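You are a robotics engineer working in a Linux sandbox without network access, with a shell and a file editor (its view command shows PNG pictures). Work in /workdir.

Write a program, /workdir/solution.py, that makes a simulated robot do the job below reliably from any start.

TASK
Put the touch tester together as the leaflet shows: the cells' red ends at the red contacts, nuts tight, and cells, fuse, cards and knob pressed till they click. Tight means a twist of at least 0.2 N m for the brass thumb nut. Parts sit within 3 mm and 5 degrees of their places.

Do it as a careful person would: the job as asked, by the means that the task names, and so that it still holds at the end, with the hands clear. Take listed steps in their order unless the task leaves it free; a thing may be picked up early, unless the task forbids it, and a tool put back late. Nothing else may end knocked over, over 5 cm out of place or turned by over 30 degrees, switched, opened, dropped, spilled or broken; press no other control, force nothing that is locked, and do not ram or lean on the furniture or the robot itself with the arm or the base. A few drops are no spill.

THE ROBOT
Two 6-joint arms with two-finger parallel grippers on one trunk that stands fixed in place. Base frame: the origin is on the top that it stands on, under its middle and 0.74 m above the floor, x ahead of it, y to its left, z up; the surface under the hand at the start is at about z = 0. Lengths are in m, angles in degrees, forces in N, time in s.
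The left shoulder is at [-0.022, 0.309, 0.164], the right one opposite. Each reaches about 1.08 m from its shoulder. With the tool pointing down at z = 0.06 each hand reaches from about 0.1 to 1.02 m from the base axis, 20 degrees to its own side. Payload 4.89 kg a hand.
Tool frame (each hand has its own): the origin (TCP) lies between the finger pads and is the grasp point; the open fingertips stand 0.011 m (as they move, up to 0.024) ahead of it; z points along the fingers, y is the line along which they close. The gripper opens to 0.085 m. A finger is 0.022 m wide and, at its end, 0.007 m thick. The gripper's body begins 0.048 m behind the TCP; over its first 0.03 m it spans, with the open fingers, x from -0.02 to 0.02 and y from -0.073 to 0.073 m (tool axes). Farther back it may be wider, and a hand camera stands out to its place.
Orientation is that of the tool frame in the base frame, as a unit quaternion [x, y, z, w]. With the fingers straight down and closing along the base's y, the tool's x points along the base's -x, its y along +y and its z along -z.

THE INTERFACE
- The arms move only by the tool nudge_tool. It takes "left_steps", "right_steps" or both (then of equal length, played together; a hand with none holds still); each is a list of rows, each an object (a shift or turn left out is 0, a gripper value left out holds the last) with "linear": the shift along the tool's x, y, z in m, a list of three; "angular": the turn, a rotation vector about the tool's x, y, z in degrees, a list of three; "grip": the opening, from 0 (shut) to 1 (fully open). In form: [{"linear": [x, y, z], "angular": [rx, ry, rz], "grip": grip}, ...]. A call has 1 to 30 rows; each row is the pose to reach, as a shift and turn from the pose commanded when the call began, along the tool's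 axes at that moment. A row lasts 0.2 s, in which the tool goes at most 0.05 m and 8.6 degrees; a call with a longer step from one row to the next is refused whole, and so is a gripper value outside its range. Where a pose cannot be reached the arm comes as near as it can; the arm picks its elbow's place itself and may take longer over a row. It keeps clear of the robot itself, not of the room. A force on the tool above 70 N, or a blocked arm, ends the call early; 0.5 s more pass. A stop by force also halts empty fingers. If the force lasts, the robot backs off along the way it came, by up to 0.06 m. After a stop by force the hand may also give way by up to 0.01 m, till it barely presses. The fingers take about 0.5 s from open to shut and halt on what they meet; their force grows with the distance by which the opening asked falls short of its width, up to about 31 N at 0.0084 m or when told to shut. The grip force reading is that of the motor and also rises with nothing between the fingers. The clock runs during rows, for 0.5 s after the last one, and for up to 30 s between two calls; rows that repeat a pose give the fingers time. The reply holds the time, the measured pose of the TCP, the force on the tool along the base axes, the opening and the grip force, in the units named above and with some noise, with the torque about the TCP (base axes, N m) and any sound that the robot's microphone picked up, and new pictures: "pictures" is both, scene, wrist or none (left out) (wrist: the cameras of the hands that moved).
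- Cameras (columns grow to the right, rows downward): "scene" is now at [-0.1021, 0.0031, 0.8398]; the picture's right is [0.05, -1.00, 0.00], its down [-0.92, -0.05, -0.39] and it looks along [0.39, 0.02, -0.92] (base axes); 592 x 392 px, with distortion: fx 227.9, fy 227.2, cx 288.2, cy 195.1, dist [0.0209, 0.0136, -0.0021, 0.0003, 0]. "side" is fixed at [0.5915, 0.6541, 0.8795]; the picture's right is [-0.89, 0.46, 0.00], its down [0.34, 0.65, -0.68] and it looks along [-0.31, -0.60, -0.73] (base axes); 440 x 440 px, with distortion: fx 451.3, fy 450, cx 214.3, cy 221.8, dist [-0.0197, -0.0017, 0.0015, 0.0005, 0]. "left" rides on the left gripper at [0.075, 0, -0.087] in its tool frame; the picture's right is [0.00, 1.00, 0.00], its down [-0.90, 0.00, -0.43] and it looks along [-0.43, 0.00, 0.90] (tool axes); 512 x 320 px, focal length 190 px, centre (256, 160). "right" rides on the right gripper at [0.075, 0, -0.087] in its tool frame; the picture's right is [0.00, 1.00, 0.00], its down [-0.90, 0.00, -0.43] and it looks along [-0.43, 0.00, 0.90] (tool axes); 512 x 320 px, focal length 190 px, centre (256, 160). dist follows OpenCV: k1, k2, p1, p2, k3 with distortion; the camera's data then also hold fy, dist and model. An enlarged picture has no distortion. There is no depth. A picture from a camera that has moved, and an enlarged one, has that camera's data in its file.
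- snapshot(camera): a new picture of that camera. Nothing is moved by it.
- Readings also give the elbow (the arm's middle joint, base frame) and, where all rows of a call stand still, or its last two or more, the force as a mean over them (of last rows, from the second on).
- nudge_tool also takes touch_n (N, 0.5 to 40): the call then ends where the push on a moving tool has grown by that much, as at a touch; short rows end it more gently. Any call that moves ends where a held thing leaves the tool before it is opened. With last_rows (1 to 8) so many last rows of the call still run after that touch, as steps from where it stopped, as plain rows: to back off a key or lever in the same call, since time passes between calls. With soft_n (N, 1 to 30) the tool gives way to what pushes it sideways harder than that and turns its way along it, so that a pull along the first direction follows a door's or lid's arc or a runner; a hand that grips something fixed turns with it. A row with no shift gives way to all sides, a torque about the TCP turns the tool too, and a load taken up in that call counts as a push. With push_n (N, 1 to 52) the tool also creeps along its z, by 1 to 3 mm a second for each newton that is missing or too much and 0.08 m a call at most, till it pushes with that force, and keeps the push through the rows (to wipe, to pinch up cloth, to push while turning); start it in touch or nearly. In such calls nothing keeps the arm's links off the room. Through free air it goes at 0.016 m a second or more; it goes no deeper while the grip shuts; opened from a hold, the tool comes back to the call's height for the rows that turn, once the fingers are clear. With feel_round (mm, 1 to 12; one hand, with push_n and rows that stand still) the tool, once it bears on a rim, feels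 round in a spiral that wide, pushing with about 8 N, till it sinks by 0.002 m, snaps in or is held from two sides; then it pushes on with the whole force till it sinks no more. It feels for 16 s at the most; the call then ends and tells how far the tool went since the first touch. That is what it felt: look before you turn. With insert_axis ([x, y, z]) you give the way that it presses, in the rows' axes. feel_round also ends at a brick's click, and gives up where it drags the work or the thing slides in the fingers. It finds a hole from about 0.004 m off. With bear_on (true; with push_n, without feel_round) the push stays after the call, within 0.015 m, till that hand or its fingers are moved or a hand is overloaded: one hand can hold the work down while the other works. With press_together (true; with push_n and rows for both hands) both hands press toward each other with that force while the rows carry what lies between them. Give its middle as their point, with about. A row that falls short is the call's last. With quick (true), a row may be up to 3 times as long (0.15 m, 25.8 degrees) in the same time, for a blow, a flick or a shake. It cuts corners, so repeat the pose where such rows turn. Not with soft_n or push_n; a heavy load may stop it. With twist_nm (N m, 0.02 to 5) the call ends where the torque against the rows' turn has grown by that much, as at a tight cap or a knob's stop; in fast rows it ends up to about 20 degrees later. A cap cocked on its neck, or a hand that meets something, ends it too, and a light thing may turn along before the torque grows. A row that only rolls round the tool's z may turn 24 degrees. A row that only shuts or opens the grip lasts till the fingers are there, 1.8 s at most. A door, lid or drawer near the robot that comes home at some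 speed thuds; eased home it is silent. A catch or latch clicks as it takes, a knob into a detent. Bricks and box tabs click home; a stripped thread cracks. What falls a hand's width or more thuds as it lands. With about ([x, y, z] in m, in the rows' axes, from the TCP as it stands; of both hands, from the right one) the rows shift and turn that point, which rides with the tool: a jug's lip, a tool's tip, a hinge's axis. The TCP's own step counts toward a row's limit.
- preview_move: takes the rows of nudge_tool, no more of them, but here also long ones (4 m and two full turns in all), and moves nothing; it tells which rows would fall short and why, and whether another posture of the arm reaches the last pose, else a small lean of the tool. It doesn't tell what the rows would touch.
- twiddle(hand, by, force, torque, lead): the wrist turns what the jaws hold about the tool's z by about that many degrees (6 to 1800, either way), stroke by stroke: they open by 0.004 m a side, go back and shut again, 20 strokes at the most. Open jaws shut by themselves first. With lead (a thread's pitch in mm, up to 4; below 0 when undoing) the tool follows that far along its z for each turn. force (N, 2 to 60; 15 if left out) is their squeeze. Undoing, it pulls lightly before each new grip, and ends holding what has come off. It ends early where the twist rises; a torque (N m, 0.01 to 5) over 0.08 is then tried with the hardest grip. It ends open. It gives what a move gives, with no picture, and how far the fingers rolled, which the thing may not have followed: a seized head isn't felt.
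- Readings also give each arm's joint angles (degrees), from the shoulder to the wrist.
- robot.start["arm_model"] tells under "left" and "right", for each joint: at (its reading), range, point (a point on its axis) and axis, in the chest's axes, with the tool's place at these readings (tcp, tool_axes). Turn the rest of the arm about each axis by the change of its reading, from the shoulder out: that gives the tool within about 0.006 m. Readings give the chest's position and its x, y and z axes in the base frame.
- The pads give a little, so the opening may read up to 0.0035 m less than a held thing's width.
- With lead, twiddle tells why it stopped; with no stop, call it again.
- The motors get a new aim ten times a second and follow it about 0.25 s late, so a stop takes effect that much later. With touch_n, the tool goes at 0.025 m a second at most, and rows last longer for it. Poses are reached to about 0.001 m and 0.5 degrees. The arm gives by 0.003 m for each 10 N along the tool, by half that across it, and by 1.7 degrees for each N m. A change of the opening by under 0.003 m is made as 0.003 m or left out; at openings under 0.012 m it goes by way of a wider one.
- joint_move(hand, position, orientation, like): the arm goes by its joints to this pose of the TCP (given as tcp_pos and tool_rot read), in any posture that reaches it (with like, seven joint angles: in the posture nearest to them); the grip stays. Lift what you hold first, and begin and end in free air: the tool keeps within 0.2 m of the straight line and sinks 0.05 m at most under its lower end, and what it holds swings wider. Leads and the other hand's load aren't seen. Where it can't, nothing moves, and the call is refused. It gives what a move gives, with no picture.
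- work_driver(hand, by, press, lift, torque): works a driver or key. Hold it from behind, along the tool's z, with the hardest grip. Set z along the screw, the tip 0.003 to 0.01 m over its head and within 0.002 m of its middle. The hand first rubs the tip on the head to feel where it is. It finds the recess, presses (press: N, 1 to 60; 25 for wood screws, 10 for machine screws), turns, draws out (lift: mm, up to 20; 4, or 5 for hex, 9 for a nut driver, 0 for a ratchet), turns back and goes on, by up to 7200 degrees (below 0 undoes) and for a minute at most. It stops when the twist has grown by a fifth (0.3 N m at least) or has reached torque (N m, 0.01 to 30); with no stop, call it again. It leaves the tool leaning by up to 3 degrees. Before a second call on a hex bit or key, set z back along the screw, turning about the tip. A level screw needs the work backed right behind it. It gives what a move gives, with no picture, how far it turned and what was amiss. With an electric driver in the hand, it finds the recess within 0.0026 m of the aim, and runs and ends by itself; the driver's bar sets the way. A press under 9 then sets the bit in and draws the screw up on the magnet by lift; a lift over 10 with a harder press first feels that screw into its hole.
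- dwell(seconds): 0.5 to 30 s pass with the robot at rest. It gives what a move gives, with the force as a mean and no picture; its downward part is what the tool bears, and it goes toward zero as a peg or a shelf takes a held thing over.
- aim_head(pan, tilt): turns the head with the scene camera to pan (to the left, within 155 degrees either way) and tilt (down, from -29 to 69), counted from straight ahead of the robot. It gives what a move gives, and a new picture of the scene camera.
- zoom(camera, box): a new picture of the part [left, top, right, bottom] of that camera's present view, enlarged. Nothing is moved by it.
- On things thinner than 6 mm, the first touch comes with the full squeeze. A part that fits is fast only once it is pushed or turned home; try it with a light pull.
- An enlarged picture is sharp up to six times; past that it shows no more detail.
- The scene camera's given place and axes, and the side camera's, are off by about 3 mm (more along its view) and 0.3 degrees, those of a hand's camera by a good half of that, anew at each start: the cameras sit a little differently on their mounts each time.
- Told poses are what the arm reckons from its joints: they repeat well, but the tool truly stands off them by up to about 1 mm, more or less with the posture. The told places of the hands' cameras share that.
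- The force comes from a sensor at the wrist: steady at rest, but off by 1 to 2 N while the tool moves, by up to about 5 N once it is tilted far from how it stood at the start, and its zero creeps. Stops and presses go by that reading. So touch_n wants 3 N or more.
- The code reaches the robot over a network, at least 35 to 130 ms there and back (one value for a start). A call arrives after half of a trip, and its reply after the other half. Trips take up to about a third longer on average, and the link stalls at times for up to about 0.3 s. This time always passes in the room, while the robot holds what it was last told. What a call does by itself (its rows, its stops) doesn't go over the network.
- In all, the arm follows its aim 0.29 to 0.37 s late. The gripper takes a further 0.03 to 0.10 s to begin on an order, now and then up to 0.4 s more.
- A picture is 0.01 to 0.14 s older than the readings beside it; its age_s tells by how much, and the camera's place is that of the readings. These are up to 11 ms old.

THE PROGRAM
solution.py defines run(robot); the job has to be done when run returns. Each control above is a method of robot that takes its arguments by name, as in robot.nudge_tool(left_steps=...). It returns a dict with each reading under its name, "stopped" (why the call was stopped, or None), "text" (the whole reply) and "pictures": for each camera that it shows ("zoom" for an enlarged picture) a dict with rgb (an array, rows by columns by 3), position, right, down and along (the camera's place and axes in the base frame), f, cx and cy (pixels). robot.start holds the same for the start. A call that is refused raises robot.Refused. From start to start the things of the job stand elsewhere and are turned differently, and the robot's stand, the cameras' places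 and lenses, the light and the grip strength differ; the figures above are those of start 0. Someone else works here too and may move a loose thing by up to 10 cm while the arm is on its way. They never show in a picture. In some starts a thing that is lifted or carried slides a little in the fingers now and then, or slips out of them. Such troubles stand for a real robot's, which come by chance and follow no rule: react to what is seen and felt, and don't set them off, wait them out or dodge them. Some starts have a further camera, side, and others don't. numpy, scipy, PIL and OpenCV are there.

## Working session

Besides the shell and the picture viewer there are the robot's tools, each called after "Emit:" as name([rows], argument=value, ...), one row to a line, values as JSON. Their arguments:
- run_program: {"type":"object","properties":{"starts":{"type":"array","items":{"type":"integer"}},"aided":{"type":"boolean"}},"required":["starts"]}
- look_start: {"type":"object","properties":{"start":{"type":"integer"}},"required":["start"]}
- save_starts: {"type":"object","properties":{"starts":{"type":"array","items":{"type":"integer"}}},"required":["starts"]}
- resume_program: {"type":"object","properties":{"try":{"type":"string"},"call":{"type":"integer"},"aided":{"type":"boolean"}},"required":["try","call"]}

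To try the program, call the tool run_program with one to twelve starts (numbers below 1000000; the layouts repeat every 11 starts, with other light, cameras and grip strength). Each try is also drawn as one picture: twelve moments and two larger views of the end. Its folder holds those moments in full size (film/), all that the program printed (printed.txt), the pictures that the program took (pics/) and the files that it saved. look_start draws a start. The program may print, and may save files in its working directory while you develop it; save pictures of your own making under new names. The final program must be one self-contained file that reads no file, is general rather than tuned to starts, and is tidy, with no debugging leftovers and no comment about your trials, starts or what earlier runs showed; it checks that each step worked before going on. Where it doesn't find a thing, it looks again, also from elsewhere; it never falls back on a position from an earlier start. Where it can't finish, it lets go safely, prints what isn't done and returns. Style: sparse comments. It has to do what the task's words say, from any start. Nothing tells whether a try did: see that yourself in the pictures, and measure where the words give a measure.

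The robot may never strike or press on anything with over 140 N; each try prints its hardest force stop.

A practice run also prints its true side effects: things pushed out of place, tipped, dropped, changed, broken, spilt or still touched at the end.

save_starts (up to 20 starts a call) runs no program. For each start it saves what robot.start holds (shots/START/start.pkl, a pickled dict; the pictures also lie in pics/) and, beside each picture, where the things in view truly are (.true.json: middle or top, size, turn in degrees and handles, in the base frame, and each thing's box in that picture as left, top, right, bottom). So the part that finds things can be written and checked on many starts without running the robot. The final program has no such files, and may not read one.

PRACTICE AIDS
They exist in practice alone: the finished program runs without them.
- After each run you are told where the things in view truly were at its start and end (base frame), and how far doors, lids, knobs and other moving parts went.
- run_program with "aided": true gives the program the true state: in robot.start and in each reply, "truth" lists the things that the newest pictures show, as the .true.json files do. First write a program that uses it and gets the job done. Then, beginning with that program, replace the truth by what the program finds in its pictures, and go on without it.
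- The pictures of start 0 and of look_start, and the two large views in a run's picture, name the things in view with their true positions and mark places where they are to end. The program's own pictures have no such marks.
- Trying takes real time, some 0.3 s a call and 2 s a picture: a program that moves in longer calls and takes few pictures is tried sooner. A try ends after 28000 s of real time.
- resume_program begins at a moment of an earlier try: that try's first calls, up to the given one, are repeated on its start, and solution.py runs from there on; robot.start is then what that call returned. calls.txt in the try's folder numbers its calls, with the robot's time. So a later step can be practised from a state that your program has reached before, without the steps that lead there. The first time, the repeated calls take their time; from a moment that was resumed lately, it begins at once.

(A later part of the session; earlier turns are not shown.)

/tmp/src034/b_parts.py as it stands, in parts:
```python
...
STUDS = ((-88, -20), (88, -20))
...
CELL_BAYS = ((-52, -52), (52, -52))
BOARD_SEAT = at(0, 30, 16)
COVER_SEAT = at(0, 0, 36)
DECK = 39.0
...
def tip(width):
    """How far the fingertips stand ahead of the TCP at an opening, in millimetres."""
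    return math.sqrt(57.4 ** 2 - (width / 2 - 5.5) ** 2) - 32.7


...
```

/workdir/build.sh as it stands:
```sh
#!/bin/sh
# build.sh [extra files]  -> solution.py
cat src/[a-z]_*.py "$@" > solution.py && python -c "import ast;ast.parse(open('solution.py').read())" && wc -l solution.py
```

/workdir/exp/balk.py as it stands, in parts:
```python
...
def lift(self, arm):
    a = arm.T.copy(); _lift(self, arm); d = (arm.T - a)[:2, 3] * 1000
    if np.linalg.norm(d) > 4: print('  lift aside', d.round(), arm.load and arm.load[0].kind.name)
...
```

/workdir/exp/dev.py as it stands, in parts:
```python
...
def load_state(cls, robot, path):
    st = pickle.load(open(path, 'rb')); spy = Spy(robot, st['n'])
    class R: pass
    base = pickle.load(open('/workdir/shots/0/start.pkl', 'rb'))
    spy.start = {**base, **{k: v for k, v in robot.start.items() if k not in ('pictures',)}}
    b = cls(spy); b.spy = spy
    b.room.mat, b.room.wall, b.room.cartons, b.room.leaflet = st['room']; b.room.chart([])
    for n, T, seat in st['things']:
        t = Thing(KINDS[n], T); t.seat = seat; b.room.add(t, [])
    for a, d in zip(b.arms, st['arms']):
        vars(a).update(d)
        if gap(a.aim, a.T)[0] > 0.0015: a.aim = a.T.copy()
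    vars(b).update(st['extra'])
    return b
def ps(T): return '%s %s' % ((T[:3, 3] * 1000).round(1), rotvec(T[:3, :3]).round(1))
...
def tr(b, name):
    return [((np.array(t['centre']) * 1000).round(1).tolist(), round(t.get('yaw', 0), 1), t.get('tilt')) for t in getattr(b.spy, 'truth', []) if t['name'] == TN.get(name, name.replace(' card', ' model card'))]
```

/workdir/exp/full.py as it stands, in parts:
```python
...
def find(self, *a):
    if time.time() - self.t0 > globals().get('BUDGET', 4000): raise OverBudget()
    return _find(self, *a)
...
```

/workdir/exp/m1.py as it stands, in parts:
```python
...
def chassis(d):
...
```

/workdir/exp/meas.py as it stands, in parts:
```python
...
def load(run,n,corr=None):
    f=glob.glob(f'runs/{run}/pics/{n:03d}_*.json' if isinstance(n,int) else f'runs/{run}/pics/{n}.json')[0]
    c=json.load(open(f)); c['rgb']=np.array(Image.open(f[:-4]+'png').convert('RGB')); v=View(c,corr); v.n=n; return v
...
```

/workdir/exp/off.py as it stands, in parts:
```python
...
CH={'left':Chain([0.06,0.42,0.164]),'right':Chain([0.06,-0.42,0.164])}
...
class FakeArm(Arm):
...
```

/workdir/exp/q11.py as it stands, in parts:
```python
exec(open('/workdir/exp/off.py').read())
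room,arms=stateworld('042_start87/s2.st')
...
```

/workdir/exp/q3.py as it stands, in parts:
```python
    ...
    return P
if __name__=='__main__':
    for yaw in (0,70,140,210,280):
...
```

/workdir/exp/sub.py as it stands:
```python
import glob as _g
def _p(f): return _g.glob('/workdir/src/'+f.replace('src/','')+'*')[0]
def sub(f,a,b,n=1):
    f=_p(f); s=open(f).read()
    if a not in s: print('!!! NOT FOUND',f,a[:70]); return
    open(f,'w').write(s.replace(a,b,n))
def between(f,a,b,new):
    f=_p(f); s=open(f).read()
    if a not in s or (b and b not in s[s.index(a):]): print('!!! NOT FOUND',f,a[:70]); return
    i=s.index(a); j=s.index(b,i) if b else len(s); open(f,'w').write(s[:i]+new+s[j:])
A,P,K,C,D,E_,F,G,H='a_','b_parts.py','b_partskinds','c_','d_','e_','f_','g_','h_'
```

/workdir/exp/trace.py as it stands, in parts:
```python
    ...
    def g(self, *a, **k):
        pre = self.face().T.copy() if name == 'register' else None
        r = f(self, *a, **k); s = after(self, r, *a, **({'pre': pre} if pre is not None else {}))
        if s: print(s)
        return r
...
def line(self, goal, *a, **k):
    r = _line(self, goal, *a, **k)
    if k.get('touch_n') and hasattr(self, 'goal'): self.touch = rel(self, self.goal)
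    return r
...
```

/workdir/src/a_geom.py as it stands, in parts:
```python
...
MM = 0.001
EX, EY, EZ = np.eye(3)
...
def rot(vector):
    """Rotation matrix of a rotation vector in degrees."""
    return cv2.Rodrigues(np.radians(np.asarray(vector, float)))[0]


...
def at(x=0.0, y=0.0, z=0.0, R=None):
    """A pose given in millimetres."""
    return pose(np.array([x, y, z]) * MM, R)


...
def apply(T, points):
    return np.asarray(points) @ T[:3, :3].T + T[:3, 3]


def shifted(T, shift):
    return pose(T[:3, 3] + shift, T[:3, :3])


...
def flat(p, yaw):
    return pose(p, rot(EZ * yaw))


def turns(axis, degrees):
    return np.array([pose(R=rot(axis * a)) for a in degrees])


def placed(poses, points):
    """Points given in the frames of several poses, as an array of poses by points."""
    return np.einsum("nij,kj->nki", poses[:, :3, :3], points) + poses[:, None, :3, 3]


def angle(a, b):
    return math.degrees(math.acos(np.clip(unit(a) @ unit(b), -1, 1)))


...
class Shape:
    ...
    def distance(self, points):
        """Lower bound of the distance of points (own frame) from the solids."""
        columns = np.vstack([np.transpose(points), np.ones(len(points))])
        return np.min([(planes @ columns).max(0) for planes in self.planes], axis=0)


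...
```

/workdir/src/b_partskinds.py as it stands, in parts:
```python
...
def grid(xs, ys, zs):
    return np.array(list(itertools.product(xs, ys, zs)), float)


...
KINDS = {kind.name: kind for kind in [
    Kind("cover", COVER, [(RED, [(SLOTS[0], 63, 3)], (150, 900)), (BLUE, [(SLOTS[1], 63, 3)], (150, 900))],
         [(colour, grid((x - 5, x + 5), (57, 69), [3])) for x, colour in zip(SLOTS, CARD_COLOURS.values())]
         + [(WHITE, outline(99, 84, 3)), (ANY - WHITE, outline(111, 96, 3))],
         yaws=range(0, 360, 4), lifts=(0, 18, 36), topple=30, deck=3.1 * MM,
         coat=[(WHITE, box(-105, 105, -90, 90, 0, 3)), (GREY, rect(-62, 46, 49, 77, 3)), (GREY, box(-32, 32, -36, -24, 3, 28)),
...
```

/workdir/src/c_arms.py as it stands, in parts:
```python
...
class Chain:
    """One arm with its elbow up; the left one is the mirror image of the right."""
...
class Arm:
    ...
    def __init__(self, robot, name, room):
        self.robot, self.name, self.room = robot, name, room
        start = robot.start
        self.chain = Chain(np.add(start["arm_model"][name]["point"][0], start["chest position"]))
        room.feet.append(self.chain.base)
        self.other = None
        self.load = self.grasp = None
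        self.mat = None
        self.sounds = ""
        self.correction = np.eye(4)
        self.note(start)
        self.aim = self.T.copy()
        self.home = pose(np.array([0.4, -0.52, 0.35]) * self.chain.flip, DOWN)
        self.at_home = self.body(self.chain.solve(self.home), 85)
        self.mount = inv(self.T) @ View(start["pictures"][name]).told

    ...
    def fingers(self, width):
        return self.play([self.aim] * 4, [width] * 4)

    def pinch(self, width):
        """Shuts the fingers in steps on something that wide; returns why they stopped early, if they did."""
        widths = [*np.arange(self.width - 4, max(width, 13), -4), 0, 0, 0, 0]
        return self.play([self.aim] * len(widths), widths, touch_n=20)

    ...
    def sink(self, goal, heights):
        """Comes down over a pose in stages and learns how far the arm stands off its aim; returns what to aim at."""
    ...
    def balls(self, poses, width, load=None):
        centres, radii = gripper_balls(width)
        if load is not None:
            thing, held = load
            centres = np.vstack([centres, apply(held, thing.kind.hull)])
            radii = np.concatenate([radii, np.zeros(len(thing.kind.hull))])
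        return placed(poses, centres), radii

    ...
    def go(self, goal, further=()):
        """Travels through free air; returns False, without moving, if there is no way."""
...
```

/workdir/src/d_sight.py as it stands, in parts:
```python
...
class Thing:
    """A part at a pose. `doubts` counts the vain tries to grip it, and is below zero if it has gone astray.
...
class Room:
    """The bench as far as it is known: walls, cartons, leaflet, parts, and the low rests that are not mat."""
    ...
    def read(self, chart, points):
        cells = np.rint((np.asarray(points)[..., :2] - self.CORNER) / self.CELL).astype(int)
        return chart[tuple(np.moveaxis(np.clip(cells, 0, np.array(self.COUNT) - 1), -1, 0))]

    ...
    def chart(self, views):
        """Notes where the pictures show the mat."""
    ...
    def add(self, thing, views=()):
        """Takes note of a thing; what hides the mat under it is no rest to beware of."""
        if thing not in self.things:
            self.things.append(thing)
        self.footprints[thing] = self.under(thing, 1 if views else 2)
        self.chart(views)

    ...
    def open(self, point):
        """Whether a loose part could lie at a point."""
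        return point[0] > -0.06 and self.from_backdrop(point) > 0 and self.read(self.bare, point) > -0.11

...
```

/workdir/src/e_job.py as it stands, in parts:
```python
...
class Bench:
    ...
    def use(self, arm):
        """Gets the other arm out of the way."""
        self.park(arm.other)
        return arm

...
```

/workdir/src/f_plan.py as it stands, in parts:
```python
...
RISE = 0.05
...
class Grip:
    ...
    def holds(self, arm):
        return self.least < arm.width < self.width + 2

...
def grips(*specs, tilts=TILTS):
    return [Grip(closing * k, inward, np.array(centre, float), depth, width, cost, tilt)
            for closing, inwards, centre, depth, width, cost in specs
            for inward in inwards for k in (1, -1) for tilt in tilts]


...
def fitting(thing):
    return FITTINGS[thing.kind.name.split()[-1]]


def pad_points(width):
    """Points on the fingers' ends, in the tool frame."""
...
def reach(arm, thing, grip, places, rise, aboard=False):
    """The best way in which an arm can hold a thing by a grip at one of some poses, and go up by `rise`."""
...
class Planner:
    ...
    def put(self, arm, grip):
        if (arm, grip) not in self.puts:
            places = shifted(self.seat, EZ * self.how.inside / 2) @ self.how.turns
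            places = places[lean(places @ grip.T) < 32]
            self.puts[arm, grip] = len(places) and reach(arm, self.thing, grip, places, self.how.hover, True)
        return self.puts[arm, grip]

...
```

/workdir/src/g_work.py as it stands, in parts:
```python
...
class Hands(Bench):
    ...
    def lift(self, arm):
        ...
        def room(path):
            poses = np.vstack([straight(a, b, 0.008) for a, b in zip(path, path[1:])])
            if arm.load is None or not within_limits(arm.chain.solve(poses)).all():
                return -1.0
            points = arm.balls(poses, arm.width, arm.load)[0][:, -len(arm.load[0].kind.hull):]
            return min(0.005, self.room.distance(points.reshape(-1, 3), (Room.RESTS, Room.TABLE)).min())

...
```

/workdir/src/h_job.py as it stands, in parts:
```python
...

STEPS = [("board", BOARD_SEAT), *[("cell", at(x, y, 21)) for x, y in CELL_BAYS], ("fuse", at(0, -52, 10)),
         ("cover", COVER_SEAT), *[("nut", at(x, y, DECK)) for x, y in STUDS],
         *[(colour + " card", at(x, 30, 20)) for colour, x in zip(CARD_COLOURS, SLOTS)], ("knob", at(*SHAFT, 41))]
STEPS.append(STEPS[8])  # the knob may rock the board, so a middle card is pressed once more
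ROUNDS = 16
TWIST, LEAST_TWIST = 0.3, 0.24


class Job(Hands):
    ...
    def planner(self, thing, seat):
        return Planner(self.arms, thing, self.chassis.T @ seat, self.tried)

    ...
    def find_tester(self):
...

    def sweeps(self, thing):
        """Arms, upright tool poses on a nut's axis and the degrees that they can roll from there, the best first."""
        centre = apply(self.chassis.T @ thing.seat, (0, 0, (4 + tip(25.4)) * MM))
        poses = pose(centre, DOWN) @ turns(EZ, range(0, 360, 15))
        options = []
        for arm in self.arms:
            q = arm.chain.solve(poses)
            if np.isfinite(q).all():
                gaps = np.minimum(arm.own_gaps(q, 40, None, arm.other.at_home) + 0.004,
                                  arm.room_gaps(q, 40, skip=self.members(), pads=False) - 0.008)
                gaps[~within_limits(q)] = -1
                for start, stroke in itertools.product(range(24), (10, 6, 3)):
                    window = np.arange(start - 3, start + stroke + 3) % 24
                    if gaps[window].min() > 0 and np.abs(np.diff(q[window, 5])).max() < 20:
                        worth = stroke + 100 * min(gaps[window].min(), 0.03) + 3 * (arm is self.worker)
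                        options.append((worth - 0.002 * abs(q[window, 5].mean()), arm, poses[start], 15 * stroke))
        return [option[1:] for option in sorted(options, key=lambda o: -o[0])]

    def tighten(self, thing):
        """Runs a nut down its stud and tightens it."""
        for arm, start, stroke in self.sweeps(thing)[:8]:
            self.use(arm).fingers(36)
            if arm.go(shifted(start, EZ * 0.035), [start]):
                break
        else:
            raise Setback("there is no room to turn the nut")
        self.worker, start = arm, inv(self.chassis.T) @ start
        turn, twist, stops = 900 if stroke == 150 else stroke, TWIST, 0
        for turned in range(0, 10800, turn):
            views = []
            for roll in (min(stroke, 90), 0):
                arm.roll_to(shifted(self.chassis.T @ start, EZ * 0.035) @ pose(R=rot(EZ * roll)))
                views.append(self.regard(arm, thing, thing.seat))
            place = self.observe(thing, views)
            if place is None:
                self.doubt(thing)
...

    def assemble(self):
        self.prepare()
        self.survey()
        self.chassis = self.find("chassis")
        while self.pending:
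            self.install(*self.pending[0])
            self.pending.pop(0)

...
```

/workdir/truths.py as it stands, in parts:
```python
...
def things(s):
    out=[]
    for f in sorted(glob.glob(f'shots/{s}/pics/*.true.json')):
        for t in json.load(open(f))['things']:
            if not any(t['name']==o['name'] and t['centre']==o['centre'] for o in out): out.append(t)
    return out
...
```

```bash
cd /workdir && ls -t exp | head -40; cat exp/off.py
```

```text
balk.py
check.py
trace.py
q11.py
q10.py
q4.py
e51.py
q9.py
q8.py
e50.py
q7.py
q6.py
dev.py
q5.py
t6.py
t5.py
chance.py
rain.py
full.py
rec.py
t2.py
t4.py
e41.py
e40.py
q1.py
drop.py
q3.py
sub.py
t1.py
lab.py
off.py
k10.py
k9.py
e30.py
q2.py
e14.py
e13.py
n2.py
n1.py
e12.py
import pickle,glob,sys,json,os,time
import numpy as np, cv2
src=''.join(open(f).read() for f in sorted(glob.glob('/workdir/src/[a-z]_*.py')))
exec(compile(src,'src','exec'))
def loadsurvey(d):
    log,truth=pickle.load(open(d+'/survey.pkl','rb'))
    views=[]
    for e in log:
        t=e['told']
        v=View(dict(rgb=e['rgb'],f=e['f'],cx=e['c'][0],cy=e['c'][1],position=t[:3,3],right=t[:3,0],down=t[:3,1],along=t[:3,2]))
        v.T=e['T']; v.tool=e['tool']; v.hand=e['hand']; v.poses=e['poses']; v.width=e['width']
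        v.screens=[(gripper_shape(v.width),v.tool)]
        views.append(v)
    if len(views)>12:
        out=[]
        for k in range(0,len(views),4):
            a,b,c,d=views[k:k+4]
            rgb=np.vstack([np.hstack([a.rgb,b.rgb]),np.hstack([c.rgb,d.rgb])[80:]]); t=a.told
            v=View(dict(rgb=rgb,f=a.f,cx=a.centre[0],cy=a.centre[1],position=t[:3,3],right=t[:3,0],down=t[:3,1],along=t[:3,2]))
            for n in 'T tool hand poses width screens'.split(): setattr(v,n,getattr(a,n))
            out.append(v)
        views=out
    return views
def truth(s):
    sys.path.insert(0,'/workdir')
    from truths import things
    out=[]
    for k in (s%11,s%11+11):
        if k<20:
            for t in things(k):
                if not any(t['name']==o['name'] and np.allclose(t['centre'],o['centre'],atol=0.01) for o in out): out.append(t)
    return out
RUNS=sorted(d for d in glob.glob('/workdir/runs/0[01]*_start*') if os.path.exists(d+'/survey.pkl') and '008' not in d)
def startof(d): return int(d.split('start')[-1])
CH={'left':Chain([0.06,0.42,0.164]),'right':Chain([0.06,-0.42,0.164])}
def prep(views):
    mats={h:mat_colour([v for v in views if v.hand==h] or views) for h in CH}
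    for v in views:
        caps={h:CH[h].links(CH[h].solve(v.poses[h]))[0][0] for h in CH}
        v.bars=np.vstack([STAND]+[c[:7] if h==v.hand else c for h,c in caps.items()])
        paint(v,mats[v.hand])
    return views
TN={'cover':'tester cover','chassis':'touch tester chassis','board':'main board','cell':'cell','nut':'brass thumb nut','knob':'round knob','fuse':'fuse'}
def truthof(tr,name): return [t for t in tr if t['name']==TN.get(name,name.replace(' card',' model card'))]
PAL={GREY:(70,70,70),MAT:(0,110,110),RED:(255,0,0),ORANGE:(255,130,0),YELLOW:(255,255,0),GREEN:(0,255,0),BLUE:(0,0,255),PURPLE:(200,0,255),WHITE:(255,255,255)}
def labimg(v):
    im=np.zeros_like(v.rgb)
    for k,c in PAL.items(): im[v.labels==k]=c
    return im
def undump(e):
    t=e['told']
    v=View(dict(rgb=e['rgb'],f=e['f'],cx=e['c'][0],cy=e['c'][1],position=t[:3,3],right=t[:3,0],down=t[:3,1],along=t[:3,2]))
    v.T=e['T']; v.tool=e['tool']; v.bars=e['bars']; v.labels=e['labels']
    v.screens=[(Shape(hiding=[c*1000 for c in cs]),T) for cs,T in e['screens']]
    return v
def overlay(v,items,gain=1.3):
    im=np.clip(v.rgb*gain,0,255).astype(np.uint8).copy()
    for shape,T in items:
        _,_,p,_=edge_samples(v,shape,T,3.0)
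        for x,y in v.project(apply(T,p)): im[min(int(y),im.shape[0]-1),min(int(x),im.shape[1]-1)]=(255,0,255)
    return im
def show(ims,cols=3,scale=1.0,out='v/m.png'):
    from PIL import Image
    sys.path.insert(0,'/workdir')
    from mont import mont
    mont([Image.fromarray(i) for i in ims],out,cols,scale)
class FakeArm(Arm):
    def __init__(self,name,room):
        self.name,self.room,self.chain=name,room,CH[name]; self.load=None; self.width=85; room.feet.append(self.chain.base)
        self.T=pose(np.array([0.4,-0.52,0.35])*self.chain.flip,DOWN); self.aim=self.T.copy(); self.home=self.T.copy(); self.at_home=self.body()
def fakeworld(d):
    D=pickle.load(open(d+'/look.pkl','rb')); room=Room()
    room.mat,room.wall,room.cartons,room.leaflet=D['room']; room.bare=room.measure(room.mat)
    room.things=[Thing(KINDS[n],T) for n,T0,T,_ in D['close']]
    arms=[FakeArm(n,room) for n in ('left','right')]; arms[0].other,arms[1].other=arms[::-1]
    return room,arms
LOOKS=sorted(glob.glob('/workdir/runs/01[12]_start*'),key=lambda d:startof(d)%11)
def stateworld(path):
    st=pickle.load(open('/workdir/runs/'+path,'rb')); room=Room()
    room.mat,room.wall,room.cartons,room.leaflet=st['room']; room.chart([])
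    for n,T,seat in st['things']:
        t=Thing(KINDS[n],T); t.seat=seat; room.add(t)
    arms=[FakeArm(n,room) for n in ('left','right')]; arms[0].other,arms[1].other=arms[::-1]
    for a,d in zip(arms,st['arms']): vars(a).update(d); a.T=a.aim.copy()
    return room,arms
def why(arm,goal,n=8):
    for q in itertools.islice(arm.ways(arm.aim,goal),n):
        if not within_limits(q,1.5).all(): bad=~within_limits(q,1.5); print('limits',np.flatnonzero(bad)[[0,-1]],len(q),q[bad][0].round()); continue
        if np.abs(np.diff(q,axis=0)).max()>12: print('jump'); continue
        r,o=arm.room_gaps(q,arm.width,arm.load),arm.own_gaps(q,arm.width,arm.load)
        print('room',(r[[0,r.argmin(),-1]]*1000).round(),r.argmin(),'own',(o[[0,o.argmin(),-1]]*1000).round(),o.argmin(),len(q))
def zooms(run):
    run='/workdir/runs/'+run
    calls=[l.split() for l in open(run+'/calls.txt')]
    z=[int(c[0]) for c in calls if c[-1]=='zoom']
    p=sorted(glob.glob(run+'/pics/*zoom.png'),key=lambda f:int(f.split('/')[-1].split('_')[0]))
    return dict(zip(z,p))
def shot(f):
    j=json.load(open(f[:-3]+'json')); j['rgb']=cv2.imread(f)[:,:,::-1].copy(); return j
class Replay:
    def __init__(s,run,calls): z=zooms(run); s.shots=[shot(z[c]) for c in calls]
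    def zoom(s,**k): return {'pictures':{'zoom':s.shots.pop(0)}}
def replayed(arm,run,calls,width):
    arm.robot=Replay(run,calls); arm.width=width; arm.T=arm.aim=View(arm.robot.shots[0]).told@inv(arm.mount)
    return arm.picture(*[(0,0,1,1)]*len(calls))
def unpack(x,z):
    if isinstance(x,list): return [unpack(y,z) for y in x]
    if isinstance(x,dict):
        if 'view' in x:
            shots=[shot(z[c]) for c in x['view']]; t=[s['rgb'] for s in shots]
            v=View({**shots[0],'rgb':np.vstack([np.hstack(t[:2]),np.hstack(t[2:])]) if len(t)==4 else t[0]})
            v.T,v.tool,v.bars,v.width,v.arm=x['T'],x['tool'],x['bars'],x['width'],x['arm']; scr=[tuple(s) for s in unpack(x['screens'],z)]
            v.screens=[s for s in scr if s[0] in (CARTONS,LEAFLET_SCREEN)]+scr[:1]; paint(v,x['mat']); v.screens=scr
            return v
        if 'shape' in x: t=x['shape']; return None if t is None else eval(t) if isinstance(t,str) else eval(t[0])(t[1])
        if 'kind' in x: return KINDS[x['kind']]
        if 'thing' in x: t=Thing(KINDS[x['thing']],x['T']); t.seat=x['seat']; return t
        return {k:unpack(y,z) for k,y in x.items()}
    return x
def events(run): return pickle.load(open('/workdir/runs/'+run+'/events.pkl','rb'))
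def args(run,e): return unpack(e['a'],zooms(run))
def ps(T): return '%s %s' % ((T[:3, 3] * 1000).round(1), rotvec(T[:3, :3]).round(1))
```

```bash
cd /workdir && cat > exp/q12.py <<'E'
# q12.py seed n : can every step be done at random places of the tester?
exec(open('/workdir/exp/off.py').read())
st=pickle.load(open('/workdir/runs/053_start121/s1.st','rb'))
bases={'left':Chain([0.06,0.42,0.164]),'right':Chain([0.06,-0.42,0.164])}
s0=pickle.load(open('/workdir/shots/0/start.pkl','rb'))
for n in CH: CH[n]=Chain(np.add(s0['arm_model'][n]['point'][0],s0['chest position']))
rng=np.random.default_rng(int(sys.argv[1]))
for trial in range(int(sys.argv[2])):
    x,y,yaw=rng.uniform(0.16,0.33),rng.uniform(-0.2,0.2),rng.uniform(-180,180)
    room=Room(); room.mat[:]=True; room.chart([])
    C_=flat((x,y,0),yaw); far=apply(C_,KINDS['chassis'].shape.points)[:,0].max(); near=apply(C_,KINDS['chassis'].shape.points)[:,0].min()
    lx=max(0.515,far+0.0965+rng.uniform(0.03,0.1)); 
    if lx>0.6 or near<0.05: continue
    room.leaflet=flat((lx,y+rng.uniform(-0.03,0.03),0),-90+rng.uniform(-12,12)); room.cartons=0.55
    arms=[FakeArm(n,room) for n in ('left','right')]; arms[0].other,arms[1].other=arms[::-1]
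    j=Job.__new__(Job); j.room,j.arms,j.tried,j.worker=room,arms,collections.Counter(),None
    j.chassis=Thing(KINDS['chassis'],C_); room.things.append(j.chassis); bad=[]
    for name,seat in STEPS[:12]:
        t=Thing(KINDS[name],C_@seat); how=fitting(t); p=j.planner(t,seat)
        gs=[g for g in list(how.grips)+list(how.taking) if g.cost<12]
        ok=[a.name[0] for a in arms if any(p.put(a,g) for g in gs)]
        if len(ok)<2: bad.append(f'{name}:put {ok}')
        if how.taking and name=='fuse' and len(k:=[a.name[0] for a in arms if any(p.put(a,g) for g in how.taking)])<2: bad.append(f'fuse:taking {k}')
        t.seat=seat; room.things.append(t)
        if how.top:
            if not any(reach(a,t,g,t.T@turns(EZ,range(0,360,15)),0.04,True) for g in grips((EY,[-EZ],(0,0,how.top/MM+2),0,0,0),tilts=(0,15,-15,28)) for a in arms): bad.append(name+':PRESS')
        if name=='nut':
            s=j.sweeps(t)
            if not s or s[0][2]<150: bad.append(f'nut:SWEEP {s and s[0][2]}')
    print(f'{x:.3f} {y:.3f} {yaw:.0f} gap {lx-0.0965-far:.3f}',bad,flush=True)
E
(timeout 500 python exp/q12.py 1 60 > v/q1.txt 2>&1 &) ; timeout 500 python exp/q12.py 2 60 > v/q2.txt 2>&1; sleep 5; cat v/q1.txt v/q2.txt | wc -l; cat v/q1.txt v/q2.txt | grep -v " \[\]$" | cut -c1-200 | head -60
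```

```text
93
0.247 0.180 -128 gap 0.096 ["cell:put ['l']", "fuse:put ['l']", 'fuse:taking []', "cover:put ['l']"]
0.216 0.115 -71 gap 0.083 ["red card:put ['l']"]
0.195 -0.095 90 gap 0.134 ["red card:put ['r']"]
0.248 -0.154 44 gap 0.084 ["fuse:taking ['r']", "nut:put ['r']"]
0.193 0.121 -111 gap 0.104 ["fuse:taking ['l']", "nut:put ['l']"]
0.260 -0.190 62 gap 0.094 ["nut:put ['r']", "red card:put ['r']", "blue card:put ['r']", "yellow card:put ['r']"]
0.227 -0.198 -86 gap 0.093 ["cell:put ['r']", 'fuse:taking []', "cover:put ['r']", "nut:put ['r']", 'nut:SWEEP []']
0.204 -0.171 -87 gap 0.120 ["cell:put ['r']", "fuse:taking ['r']", "nut:put ['r']", 'nut:SWEEP []', "white card:put ['r']"]
0.226 0.190 45 gap 0.079 ["board:put ['l']", "blue card:put ['l']", "yellow card:put ['l']", "white card:put ['l']", "knob:put ['l']"]
0.227 0.176 -108 gap 0.099 ["cell:put ['l']", "fuse:taking ['l']", "nut:put ['l']"]
0.163 -0.079 180 gap 0.150 ['nut:SWEEP []']
0.187 0.181 -124 gap 0.098 ["cell:put ['l']", "fuse:put ['l']", 'fuse:taking []', "cover:put ['l']", "nut:put ['l']"]
0.207 -0.146 -163 gap 0.085 ["knob:put ['r']"]
0.237 0.183 163 gap 0.086 ["cell:put ['l']", "fuse:taking ['l']", "nut:put ['l']", 'nut:SWEEP []']
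0.187 -0.046 -173 gap 0.117 ['nut:SWEEP []']
0.239 0.154 -66 gap 0.055 ["fuse:taking ['l']", "nut:put ['l']", "red card:put ['l']"]
0.176 0.185 91 gap 0.150 ["cell:put ['l']", "fuse:taking ['l']", "nut:put ['l']", 'nut:SWEEP []', "red card:put ['l']", "blue card:put ['l']", "yellow card:put ['l']", "white card:put ['l']", "knob:pu
0.218 0.150 -29 gap 0.065 ["red card:put ['l']", "blue card:put ['l']"]
0.180 -0.155 -12 gap 0.117 ["cell:put ['r']", "cell:put ['r']", "fuse:put ['r']", 'fuse:taking []', "cover:put ['r']"]
0.192 -0.178 -81 gap 0.121 ["cell:put ['r']", 'fuse:taking []', "nut:put ['r']", 'nut:SWEEP []', "white card:put ['r']", "knob:put ['r']"]
0.227 -0.125 -55 gap 0.066 ["cell:put ['r']", "fuse:taking ['r']"]
0.214 0.170 -10 gap 0.085 ["board:put ['l']", "red card:put ['l']", "blue card:put ['l']", "yellow card:put ['l']"]
0.194 0.154 65 gap 0.098 ["yellow card:put ['l']", "white card:put ['l']", "knob:put ['l']"]
0.177 -0.185 73 gap 0.124 ["cell:put ['r']", "fuse:taking ['r']", "nut:put ['r']", 'nut:SWEEP []', "red card:put ['r']", "blue card:put ['r']", "yellow card:put ['r']"]
0.225 0.189 33 gap 0.084 ["board:put ['l']", "cover:put ['l']", "red card:put ['l']", "blue card:put ['l']", "yellow card:put ['l']", "white card:put ['l']", "knob:put ['l']"]
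0.189 -0.128 37 gap 0.091 ["cell:put ['r']", "fuse:taking ['r']"]
0.177 -0.020 -4 gap 0.130 ['nut:SWEEP []']
0.162 -0.081 -176 gap 0.146 ['nut:SWEEP 45']
0.249 -0.197 -127 gap 0.045 ["cell:put ['r']", "fuse:taking ['r']", "nut:put ['r']", 'nut:SWEEP []', "yellow card:put ['r']", "white card:put ['r']", "knob:put ['r']"]
0.180 0.187 160 gap 0.109 ["board:put ['l']", "cell:put ['l']", "fuse:put ['l']", 'fuse:taking []', "cover:put ['l']", "nut:put ['l']", 'nut:SWEEP []', "knob:put ['l']"]
0.279 -0.165 -11 gap 0.071 ["cell:put ['r']", "fuse:taking ['r']"]
0.244 0.165 85 gap 0.092 ["white card:put ['l']", "knob:put ['l']"]
0.205 -0.195 141 gap 0.097 ["board:put ['r']", "cover:put ['r']", "red card:put ['r']", "blue card:put ['r']", "yellow card:put ['r']", "white card:put ['r']"]
0.204 -0.136 -116 gap 0.088 ["nut:put ['r']", "yellow card:put ['r']", "white card:put ['r']"]
0.215 -0.127 86 gap 0.106 ["red card:put ['r']", "blue card:put ['r']"]
0.211 0.178 -141 gap 0.069 ["cell:put ['l']", "fuse:put ['l']", 'fuse:taking []', "cover:put ['l']"]
```

```bash
cd /workdir
cat > exp/q13.py <<'E'
# q13.py seed n : which tester places are unworkable, and what small shift cures them?
exec(open('/workdir/exp/off.py').read())
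s0=pickle.load(open('/workdir/shots/0/start.pkl','rb'))
for n in CH: CH[n]=Chain(np.add(s0['arm_model'][n]['point'][0],s0['chest position']))
def world(x,y,yaw,lx,ly,lyaw):
    room=Room(); room.mat[:]=True; room.chart([]); room.leaflet=flat((lx,ly,0),lyaw); room.cartons=0.55
    arms=[FakeArm(n,room) for n in ('left','right')]; arms[0].other,arms[1].other=arms[::-1]
    j=Job.__new__(Job); j.room,j.arms,j.tried,j.worker=room,arms,collections.Counter(),None
    j.chassis=Thing(KINDS['chassis'],flat((x,y,0),yaw)); room.things.append(j.chassis); return j
def faults(j):
    bad=[]; soft=[]
    for name,seat in STEPS[:12]:
        t=Thing(KINDS[name],j.chassis.T@seat); how=fitting(t); p=j.planner(t,seat)
        gs=list(how.taking) if name=='fuse' else [g for g in how.grips if g.cost<12]
        ok=[a.name[0] for a in j.arms if any(p.put(a,g) for g in gs)]
        if not ok: bad.append(name+':put')
        elif ('l' if name in('cover','nut','knob') else 'r') not in ok: soft.append(name.split()[-1])
        t.seat=seat; j.room.things.append(t)
        if name=='nut':
            s=j.sweeps(t)
            if not s or s[0][2]<150: bad.append(f'nut:{s and s[0][2]}')
    return bad,soft
if __name__=='__main__':
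  print(CH['left'].base)
  rng=np.random.default_rng(int(sys.argv[1]))
  for trial in range(int(sys.argv[2])):
    sh=rng.integers(-3,4)*0.05; x,y,yaw=rng.uniform(0.17,0.31),sh+rng.uniform(-0.022,0.022),rng.integers(4)*90+rng.uniform(-20,20)
    L=(max(0.52,x+0.255)+rng.uniform(0,0.03),sh,-90+rng.uniform(-12,12))
    bad,soft=faults(world(x,y,yaw,*L)); cure=''
    if bad: cure=[a for a in (0,-45,45,-90,90) if not faults(world(x+0.038*np.cos(np.radians(a)),y+0.038*np.sin(np.radians(a)),yaw,*L))[0]]
    print(f'{x:.3f} {y:.3f} {yaw:.0f}',bad,'cure' if bad else '',cure,'soft' if soft else '',*soft,flush=True)
E
(timeout 540 python exp/q13.py 1 150 > v/q1.txt 2>&1 &) ; timeout 540 python exp/q13.py 2 150 > v/q2.txt 2>&1; sleep 8; head -1 v/q1.txt; cat v/q1.txt v/q2.txt | wc -l; grep -h cure v/q1.txt v/q2.txt | sort | cut -c1-110; grep -hc soft v/q1.txt v/q2.txt
```

```text
[0.06   0.42   0.1641]
302
0.176 -0.133 272 ['nut:45'] cure [0, 45, 90] soft nut
0.179 0.164 257 ['fuse:put', 'nut:[]'] cure [0, -45, -90] soft cell card
0.180 -0.069 -17 ['nut:45'] cure [0, -45, -90] 
0.180 0.000 179 ['nut:[]'] cure [0, 45] 
0.181 0.069 198 ['nut:45'] cure [0, 45, 90] 
0.182 -0.047 174 ['nut:[]'] cure [0, -45] 
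0.185 0.001 -10 ['nut:[]'] cure [0, -45] 
0.185 0.152 200 ['fuse:put'] cure [0, -45, -90] soft cell cell
0.186 -0.045 191 ['nut:[]'] cure [0, -45, -90] 
0.186 -0.139 264 ['nut:[]'] cure [0, 45, 90] soft nut
0.188 -0.037 193 ['nut:[]'] cure [0, -45, 45, -90] 
0.191 -0.149 277 ['nut:[]'] cure [0, 45, 90] soft nut
0.192 0.150 268 ['nut:[]'] cure [0, -45, -90] soft cell fuse card
0.193 0.058 196 ['nut:45'] cure [0, -45, 45, 90] 
0.194 -0.007 186 ['nut:[]'] cure [0, -45, 45] 
0.194 -0.164 1 ['fuse:put'] cure [0, 45, 90] soft cover
0.196 0.008 3 ['nut:[]'] cure [0, -45, 45, -90] 
0.199 0.022 9 ['nut:45'] cure [0, -45, 45, -90] 
0.201 0.170 165 ['fuse:put', 'nut:[]'] cure [0, -45, -90] soft cell
0.205 0.046 198 ['nut:45'] cure [0, -45, 45, 90] 
0.210 -0.008 -13 ['nut:45'] cure [0, -45, 45, -90, 90] 
0.212 -0.172 13 ['nut:45'] cure [0, 45, 90] soft cover nut
0.214 -0.012 192 ['nut:45'] cure [0, -45, 45, -90, 90] 
26
27
```

```bash
cd /workdir && python - <<'E'
exec(open('exp/sub.py').read())
sub(H,'''STEPS = [("board", BOARD_SEAT), *[("cell", at(x, y, 21)) for x, y in CELL_BAYS], ("fuse", at(0, -52, 10)),
         ("cover", COVER_SEAT), *[("nut", at(x, y, DECK)) for x, y in STUDS],
''','''FUSE_SEAT, NUT_SEATS = at(0, -52, 10), [at(x, y, DECK) for x, y in STUDS]
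STEPS = [("board", BOARD_SEAT), *[("cell", at(x, y, 21)) for x, y in CELL_BAYS], ("fuse", FUSE_SEAT),
         ("cover", COVER_SEAT), *[("nut", seat) for seat in NUT_SEATS],
''')
sub(H,'''TWIST, LEAST_TWIST = 0.3, 0.24
''','''TWIST, LEAST_TWIST, STROKE = 0.3, 0.24, 150
WALL_GRIPS = grips(*[(EY, [-EZ], (0, y, 30), 8, 3, 0) for y in (-88.5, 88.5)],
                   *[(EX, [-EZ], (x, 0, 30), 8, 3, 0) for x in (-103.5, 103.5)], tilts=(0, 15, -15))
''')
sub(H,'''    def sweeps(self, thing):''','''    def sweeps(self, seat):''')
sub(H,'''centre = apply(self.chassis.T @ thing.seat, (0, 0, (4 + tip(25.4)) * MM))''','''centre = apply(self.chassis.T @ seat, (0, 0, (4 + tip(25.4)) * MM))''')
sub(H,'''itertools.product(range(24), (10, 6, 3))''','''itertools.product(range(24), (STROKE // 15, 6, 3))''')
sub(H,'''in self.sweeps(thing)[:8]''','''in self.sweeps(thing.seat)[:8]''')
sub(H,'''900 if stroke == 150 else stroke''','''900 if stroke == STROKE else stroke''')
sub(H,'''    def assemble(self):
''','''    def ease(self, T):
        """The stroke that is left for both nuts with the chassis at a pose; zero if the fuse could not be set in."""
        kept = self.chassis.T, self.room.things
        self.chassis.T, self.room.things = shifted(T, -EX * 4 * MM), [self.chassis]
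        fuse = self.planner(Thing(KINDS["fuse"], T), FUSE_SEAT)
        strokes = [max([stroke for _, _, stroke in self.sweeps(seat)], default=0) for seat in NUT_SEATS]
        reached = any(fuse.put(arm, grip) for arm in self.arms for grip in fuse.how.taking)
        self.chassis.T, self.room.things = kept
        return min(strokes) * reached

    def clear_way(self, end):
        """Whether the chassis can slide to a pose without meeting anything."""
        points = placed(between(self.chassis.T, end, 6), grid(range(-105, 106, 7), range(-90, 91, 6), [5]) * MM)
        gaps = self.room.distance(points.reshape(-1, 3), (self.chassis, Room.TABLE)).reshape(7, -1).min(1)
        return gaps.min() >= min(5 * MM, gaps[0] - 1 * MM)

    def drag(self, end):
        """Slides the empty chassis by one of its walls, if possible by the one in front."""
        T = self.chassis.T
        shift, options = (end - T)[:3, 3], []
        for arm, grip in itertools.product(self.arms, WALL_GRIPS):
            take, put = (reach(arm, self.chassis, grip, [place], RISE, True) for place in (T, end))
            if take and put:
                options.append((take.cost + put.cost + 2 * angle(shift, T[:3, :3] @ grip.centre), arm, grip, take))
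        for _, arm, grip, take in sorted(options, key=lambda o: o[0])[:6]:
            self.use(arm).fingers(take.opening)
            if arm.go(shifted(take.T, EZ * RISE), [take.T, shifted(take.T, shift)]):
                arm.line(arm.sink(take.T, (0.042, 0.034)), 0.004, hold=1, touch_n=6)
                if arm.T[2, 3] - take.T[2, 3] < 2.5 * MM and not arm.pinch(grip.width) and grip.holds(arm):
                    arm.line(shifted(arm.aim, shift), 0.004, hold=2, touch_n=15)
                    self.chassis.T = shifted(T, (arm.T - take.T)[:3, 3] * (1, 1, 0))
                arm.fingers(take.opening)
                self.lift(arm)
                return self.find_tester()

    def make_room(self):
        """Draws the chassis a little away from the robot if it stands too close to be worked on."""
        ends = [shifted(self.chassis.T, rot(EZ * a) @ EX * r) for r in (0.035, 0.022) for a in (0, 30, -30, 60, -60, 90, -90)]
        for _ in range(2):
            if self.ease(self.chassis.T) < STROKE:
                end = max([self.chassis.T, *filter(self.clear_way, ends)], key=self.ease)
                if end is not self.chassis.T:
                    self.drag(end)

    def assemble(self):
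''')
sub(H,'''        self.chassis = self.find("chassis")
''','''        self.chassis = self.find("chassis")
        self.make_room()
''')
sub(G,'''            points = arm.balls(poses, arm.width, arm.load)[0][:, -len(arm.load[0].kind.hull):]
''','''            points = placed(poses, np.vstack([apply(arm.load[1], arm.load[0].kind.hull), pad_points(arm.width)]))
''')
E
cat > exp/q14.py <<'E'
exec(open('/workdir/exp/q13.py').read().split("if __name__")[0])
for s,(x,y,a) in {0:(.29,-.072,2),1:(.218,.006,-18),2:(.308,.058,-82),3:(.3,.01,-91),4:(.306,-.057,178),5:(.175,-.152,-168),6:(.296,-.053,-100),7:(.22,.141,-84),8:(.229,.039,-10),9:(.257,.155,81),10:(.295,-.161,-94)}.items():
    j=world(x,y,a,.55,y,-90); t=time.time(); print(s,[j.ease(shifted(j.chassis.T,EX*d)) for d in (0,-.003,-.01,-.02,-.03,-.04,-.06,-.08,-.1,-.12)],round(time.time()-t,1))
E
python exp/q14.py; grep -n "^def angle" -A4 src/a_geom.py
```

```text
0 [150, 150, 150, 150, 150, 150, 150, 150, 150, 150] 0.2
1 [150, 45, 45, 0, 0, 0, 0, 0, 0, 0] 0.3
2 [150, 150, 150, 150, 150, 150, 150, 150, 150, 150] 0.2
3 [150, 150, 150, 150, 150, 150, 150, 150, 150, 150] 0.2
4 [150, 150, 150, 150, 150, 150, 150, 150, 45, 0] 0.2
5 [150, 150, 150, 150, 150, 150, 150, 150, 150, 150] 0.2
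6 [150, 150, 150, 150, 150, 150, 150, 150, 150, 150] 0.2
7 [150, 150, 150, 45, 0, 0, 0, 0, 0, 0] 0.2
8 [150, 150, 150, 45, 0, 0, 0, 0, 0, 0] 0.4
9 [150, 150, 150, 150, 150, 150, 150, 150, 45, 0] 0.2
10 [150, 150, 150, 150, 150, 150, 150, 0, 0, 0] 0.5
80:def angle(a, b):
81-    return math.degrees(math.acos(np.clip(unit(a) @ unit(b), -1, 1)))
82-
83-
84-def blend(poses):
```

```bash
cd /workdir && cat > exp/crowd.py <<'E'

# first pulls the chassis to a cramped place, so that make_room has something to do
_make_room = Job.make_room; _drag = Job.drag
def drag(self, end):
    a = self.chassis.T.copy(); _drag(self, end)
    print('DRAG from', ps(a), 'to', ps(end), 'got', ps(self.chassis.T), 'true', tr(self, 'chassis'), 'ease', self.ease(self.chassis.T))
Job.drag = drag
def make_room(self):
    T = self.chassis.T; r = np.random.default_rng(1)
    ends = [shifted(T, np.array([*r.uniform((-0.13, -0.1), (0, 0.1)), 0])) for _ in range(400)]
    ends = [e for e in ends if e[0, 3] > 0.17 and abs(e[1, 3]) < 0.175 and self.clear_way(e)]
    ends = sorted(ends, key=lambda e: e[0, 3] - 0.5 * abs(e[1, 3]))[:40]
    print('CROWD', len(ends), 'ease here', self.ease(T))
    if ends: self.drag(min(ends, key=self.ease))
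    _make_room(self)
Job.make_room = make_room
E
./build.sh exp/dev.py exp/trace.py exp/rec.py exp/crowd.py exp/full.py
```

```text
2751 solution.py
```

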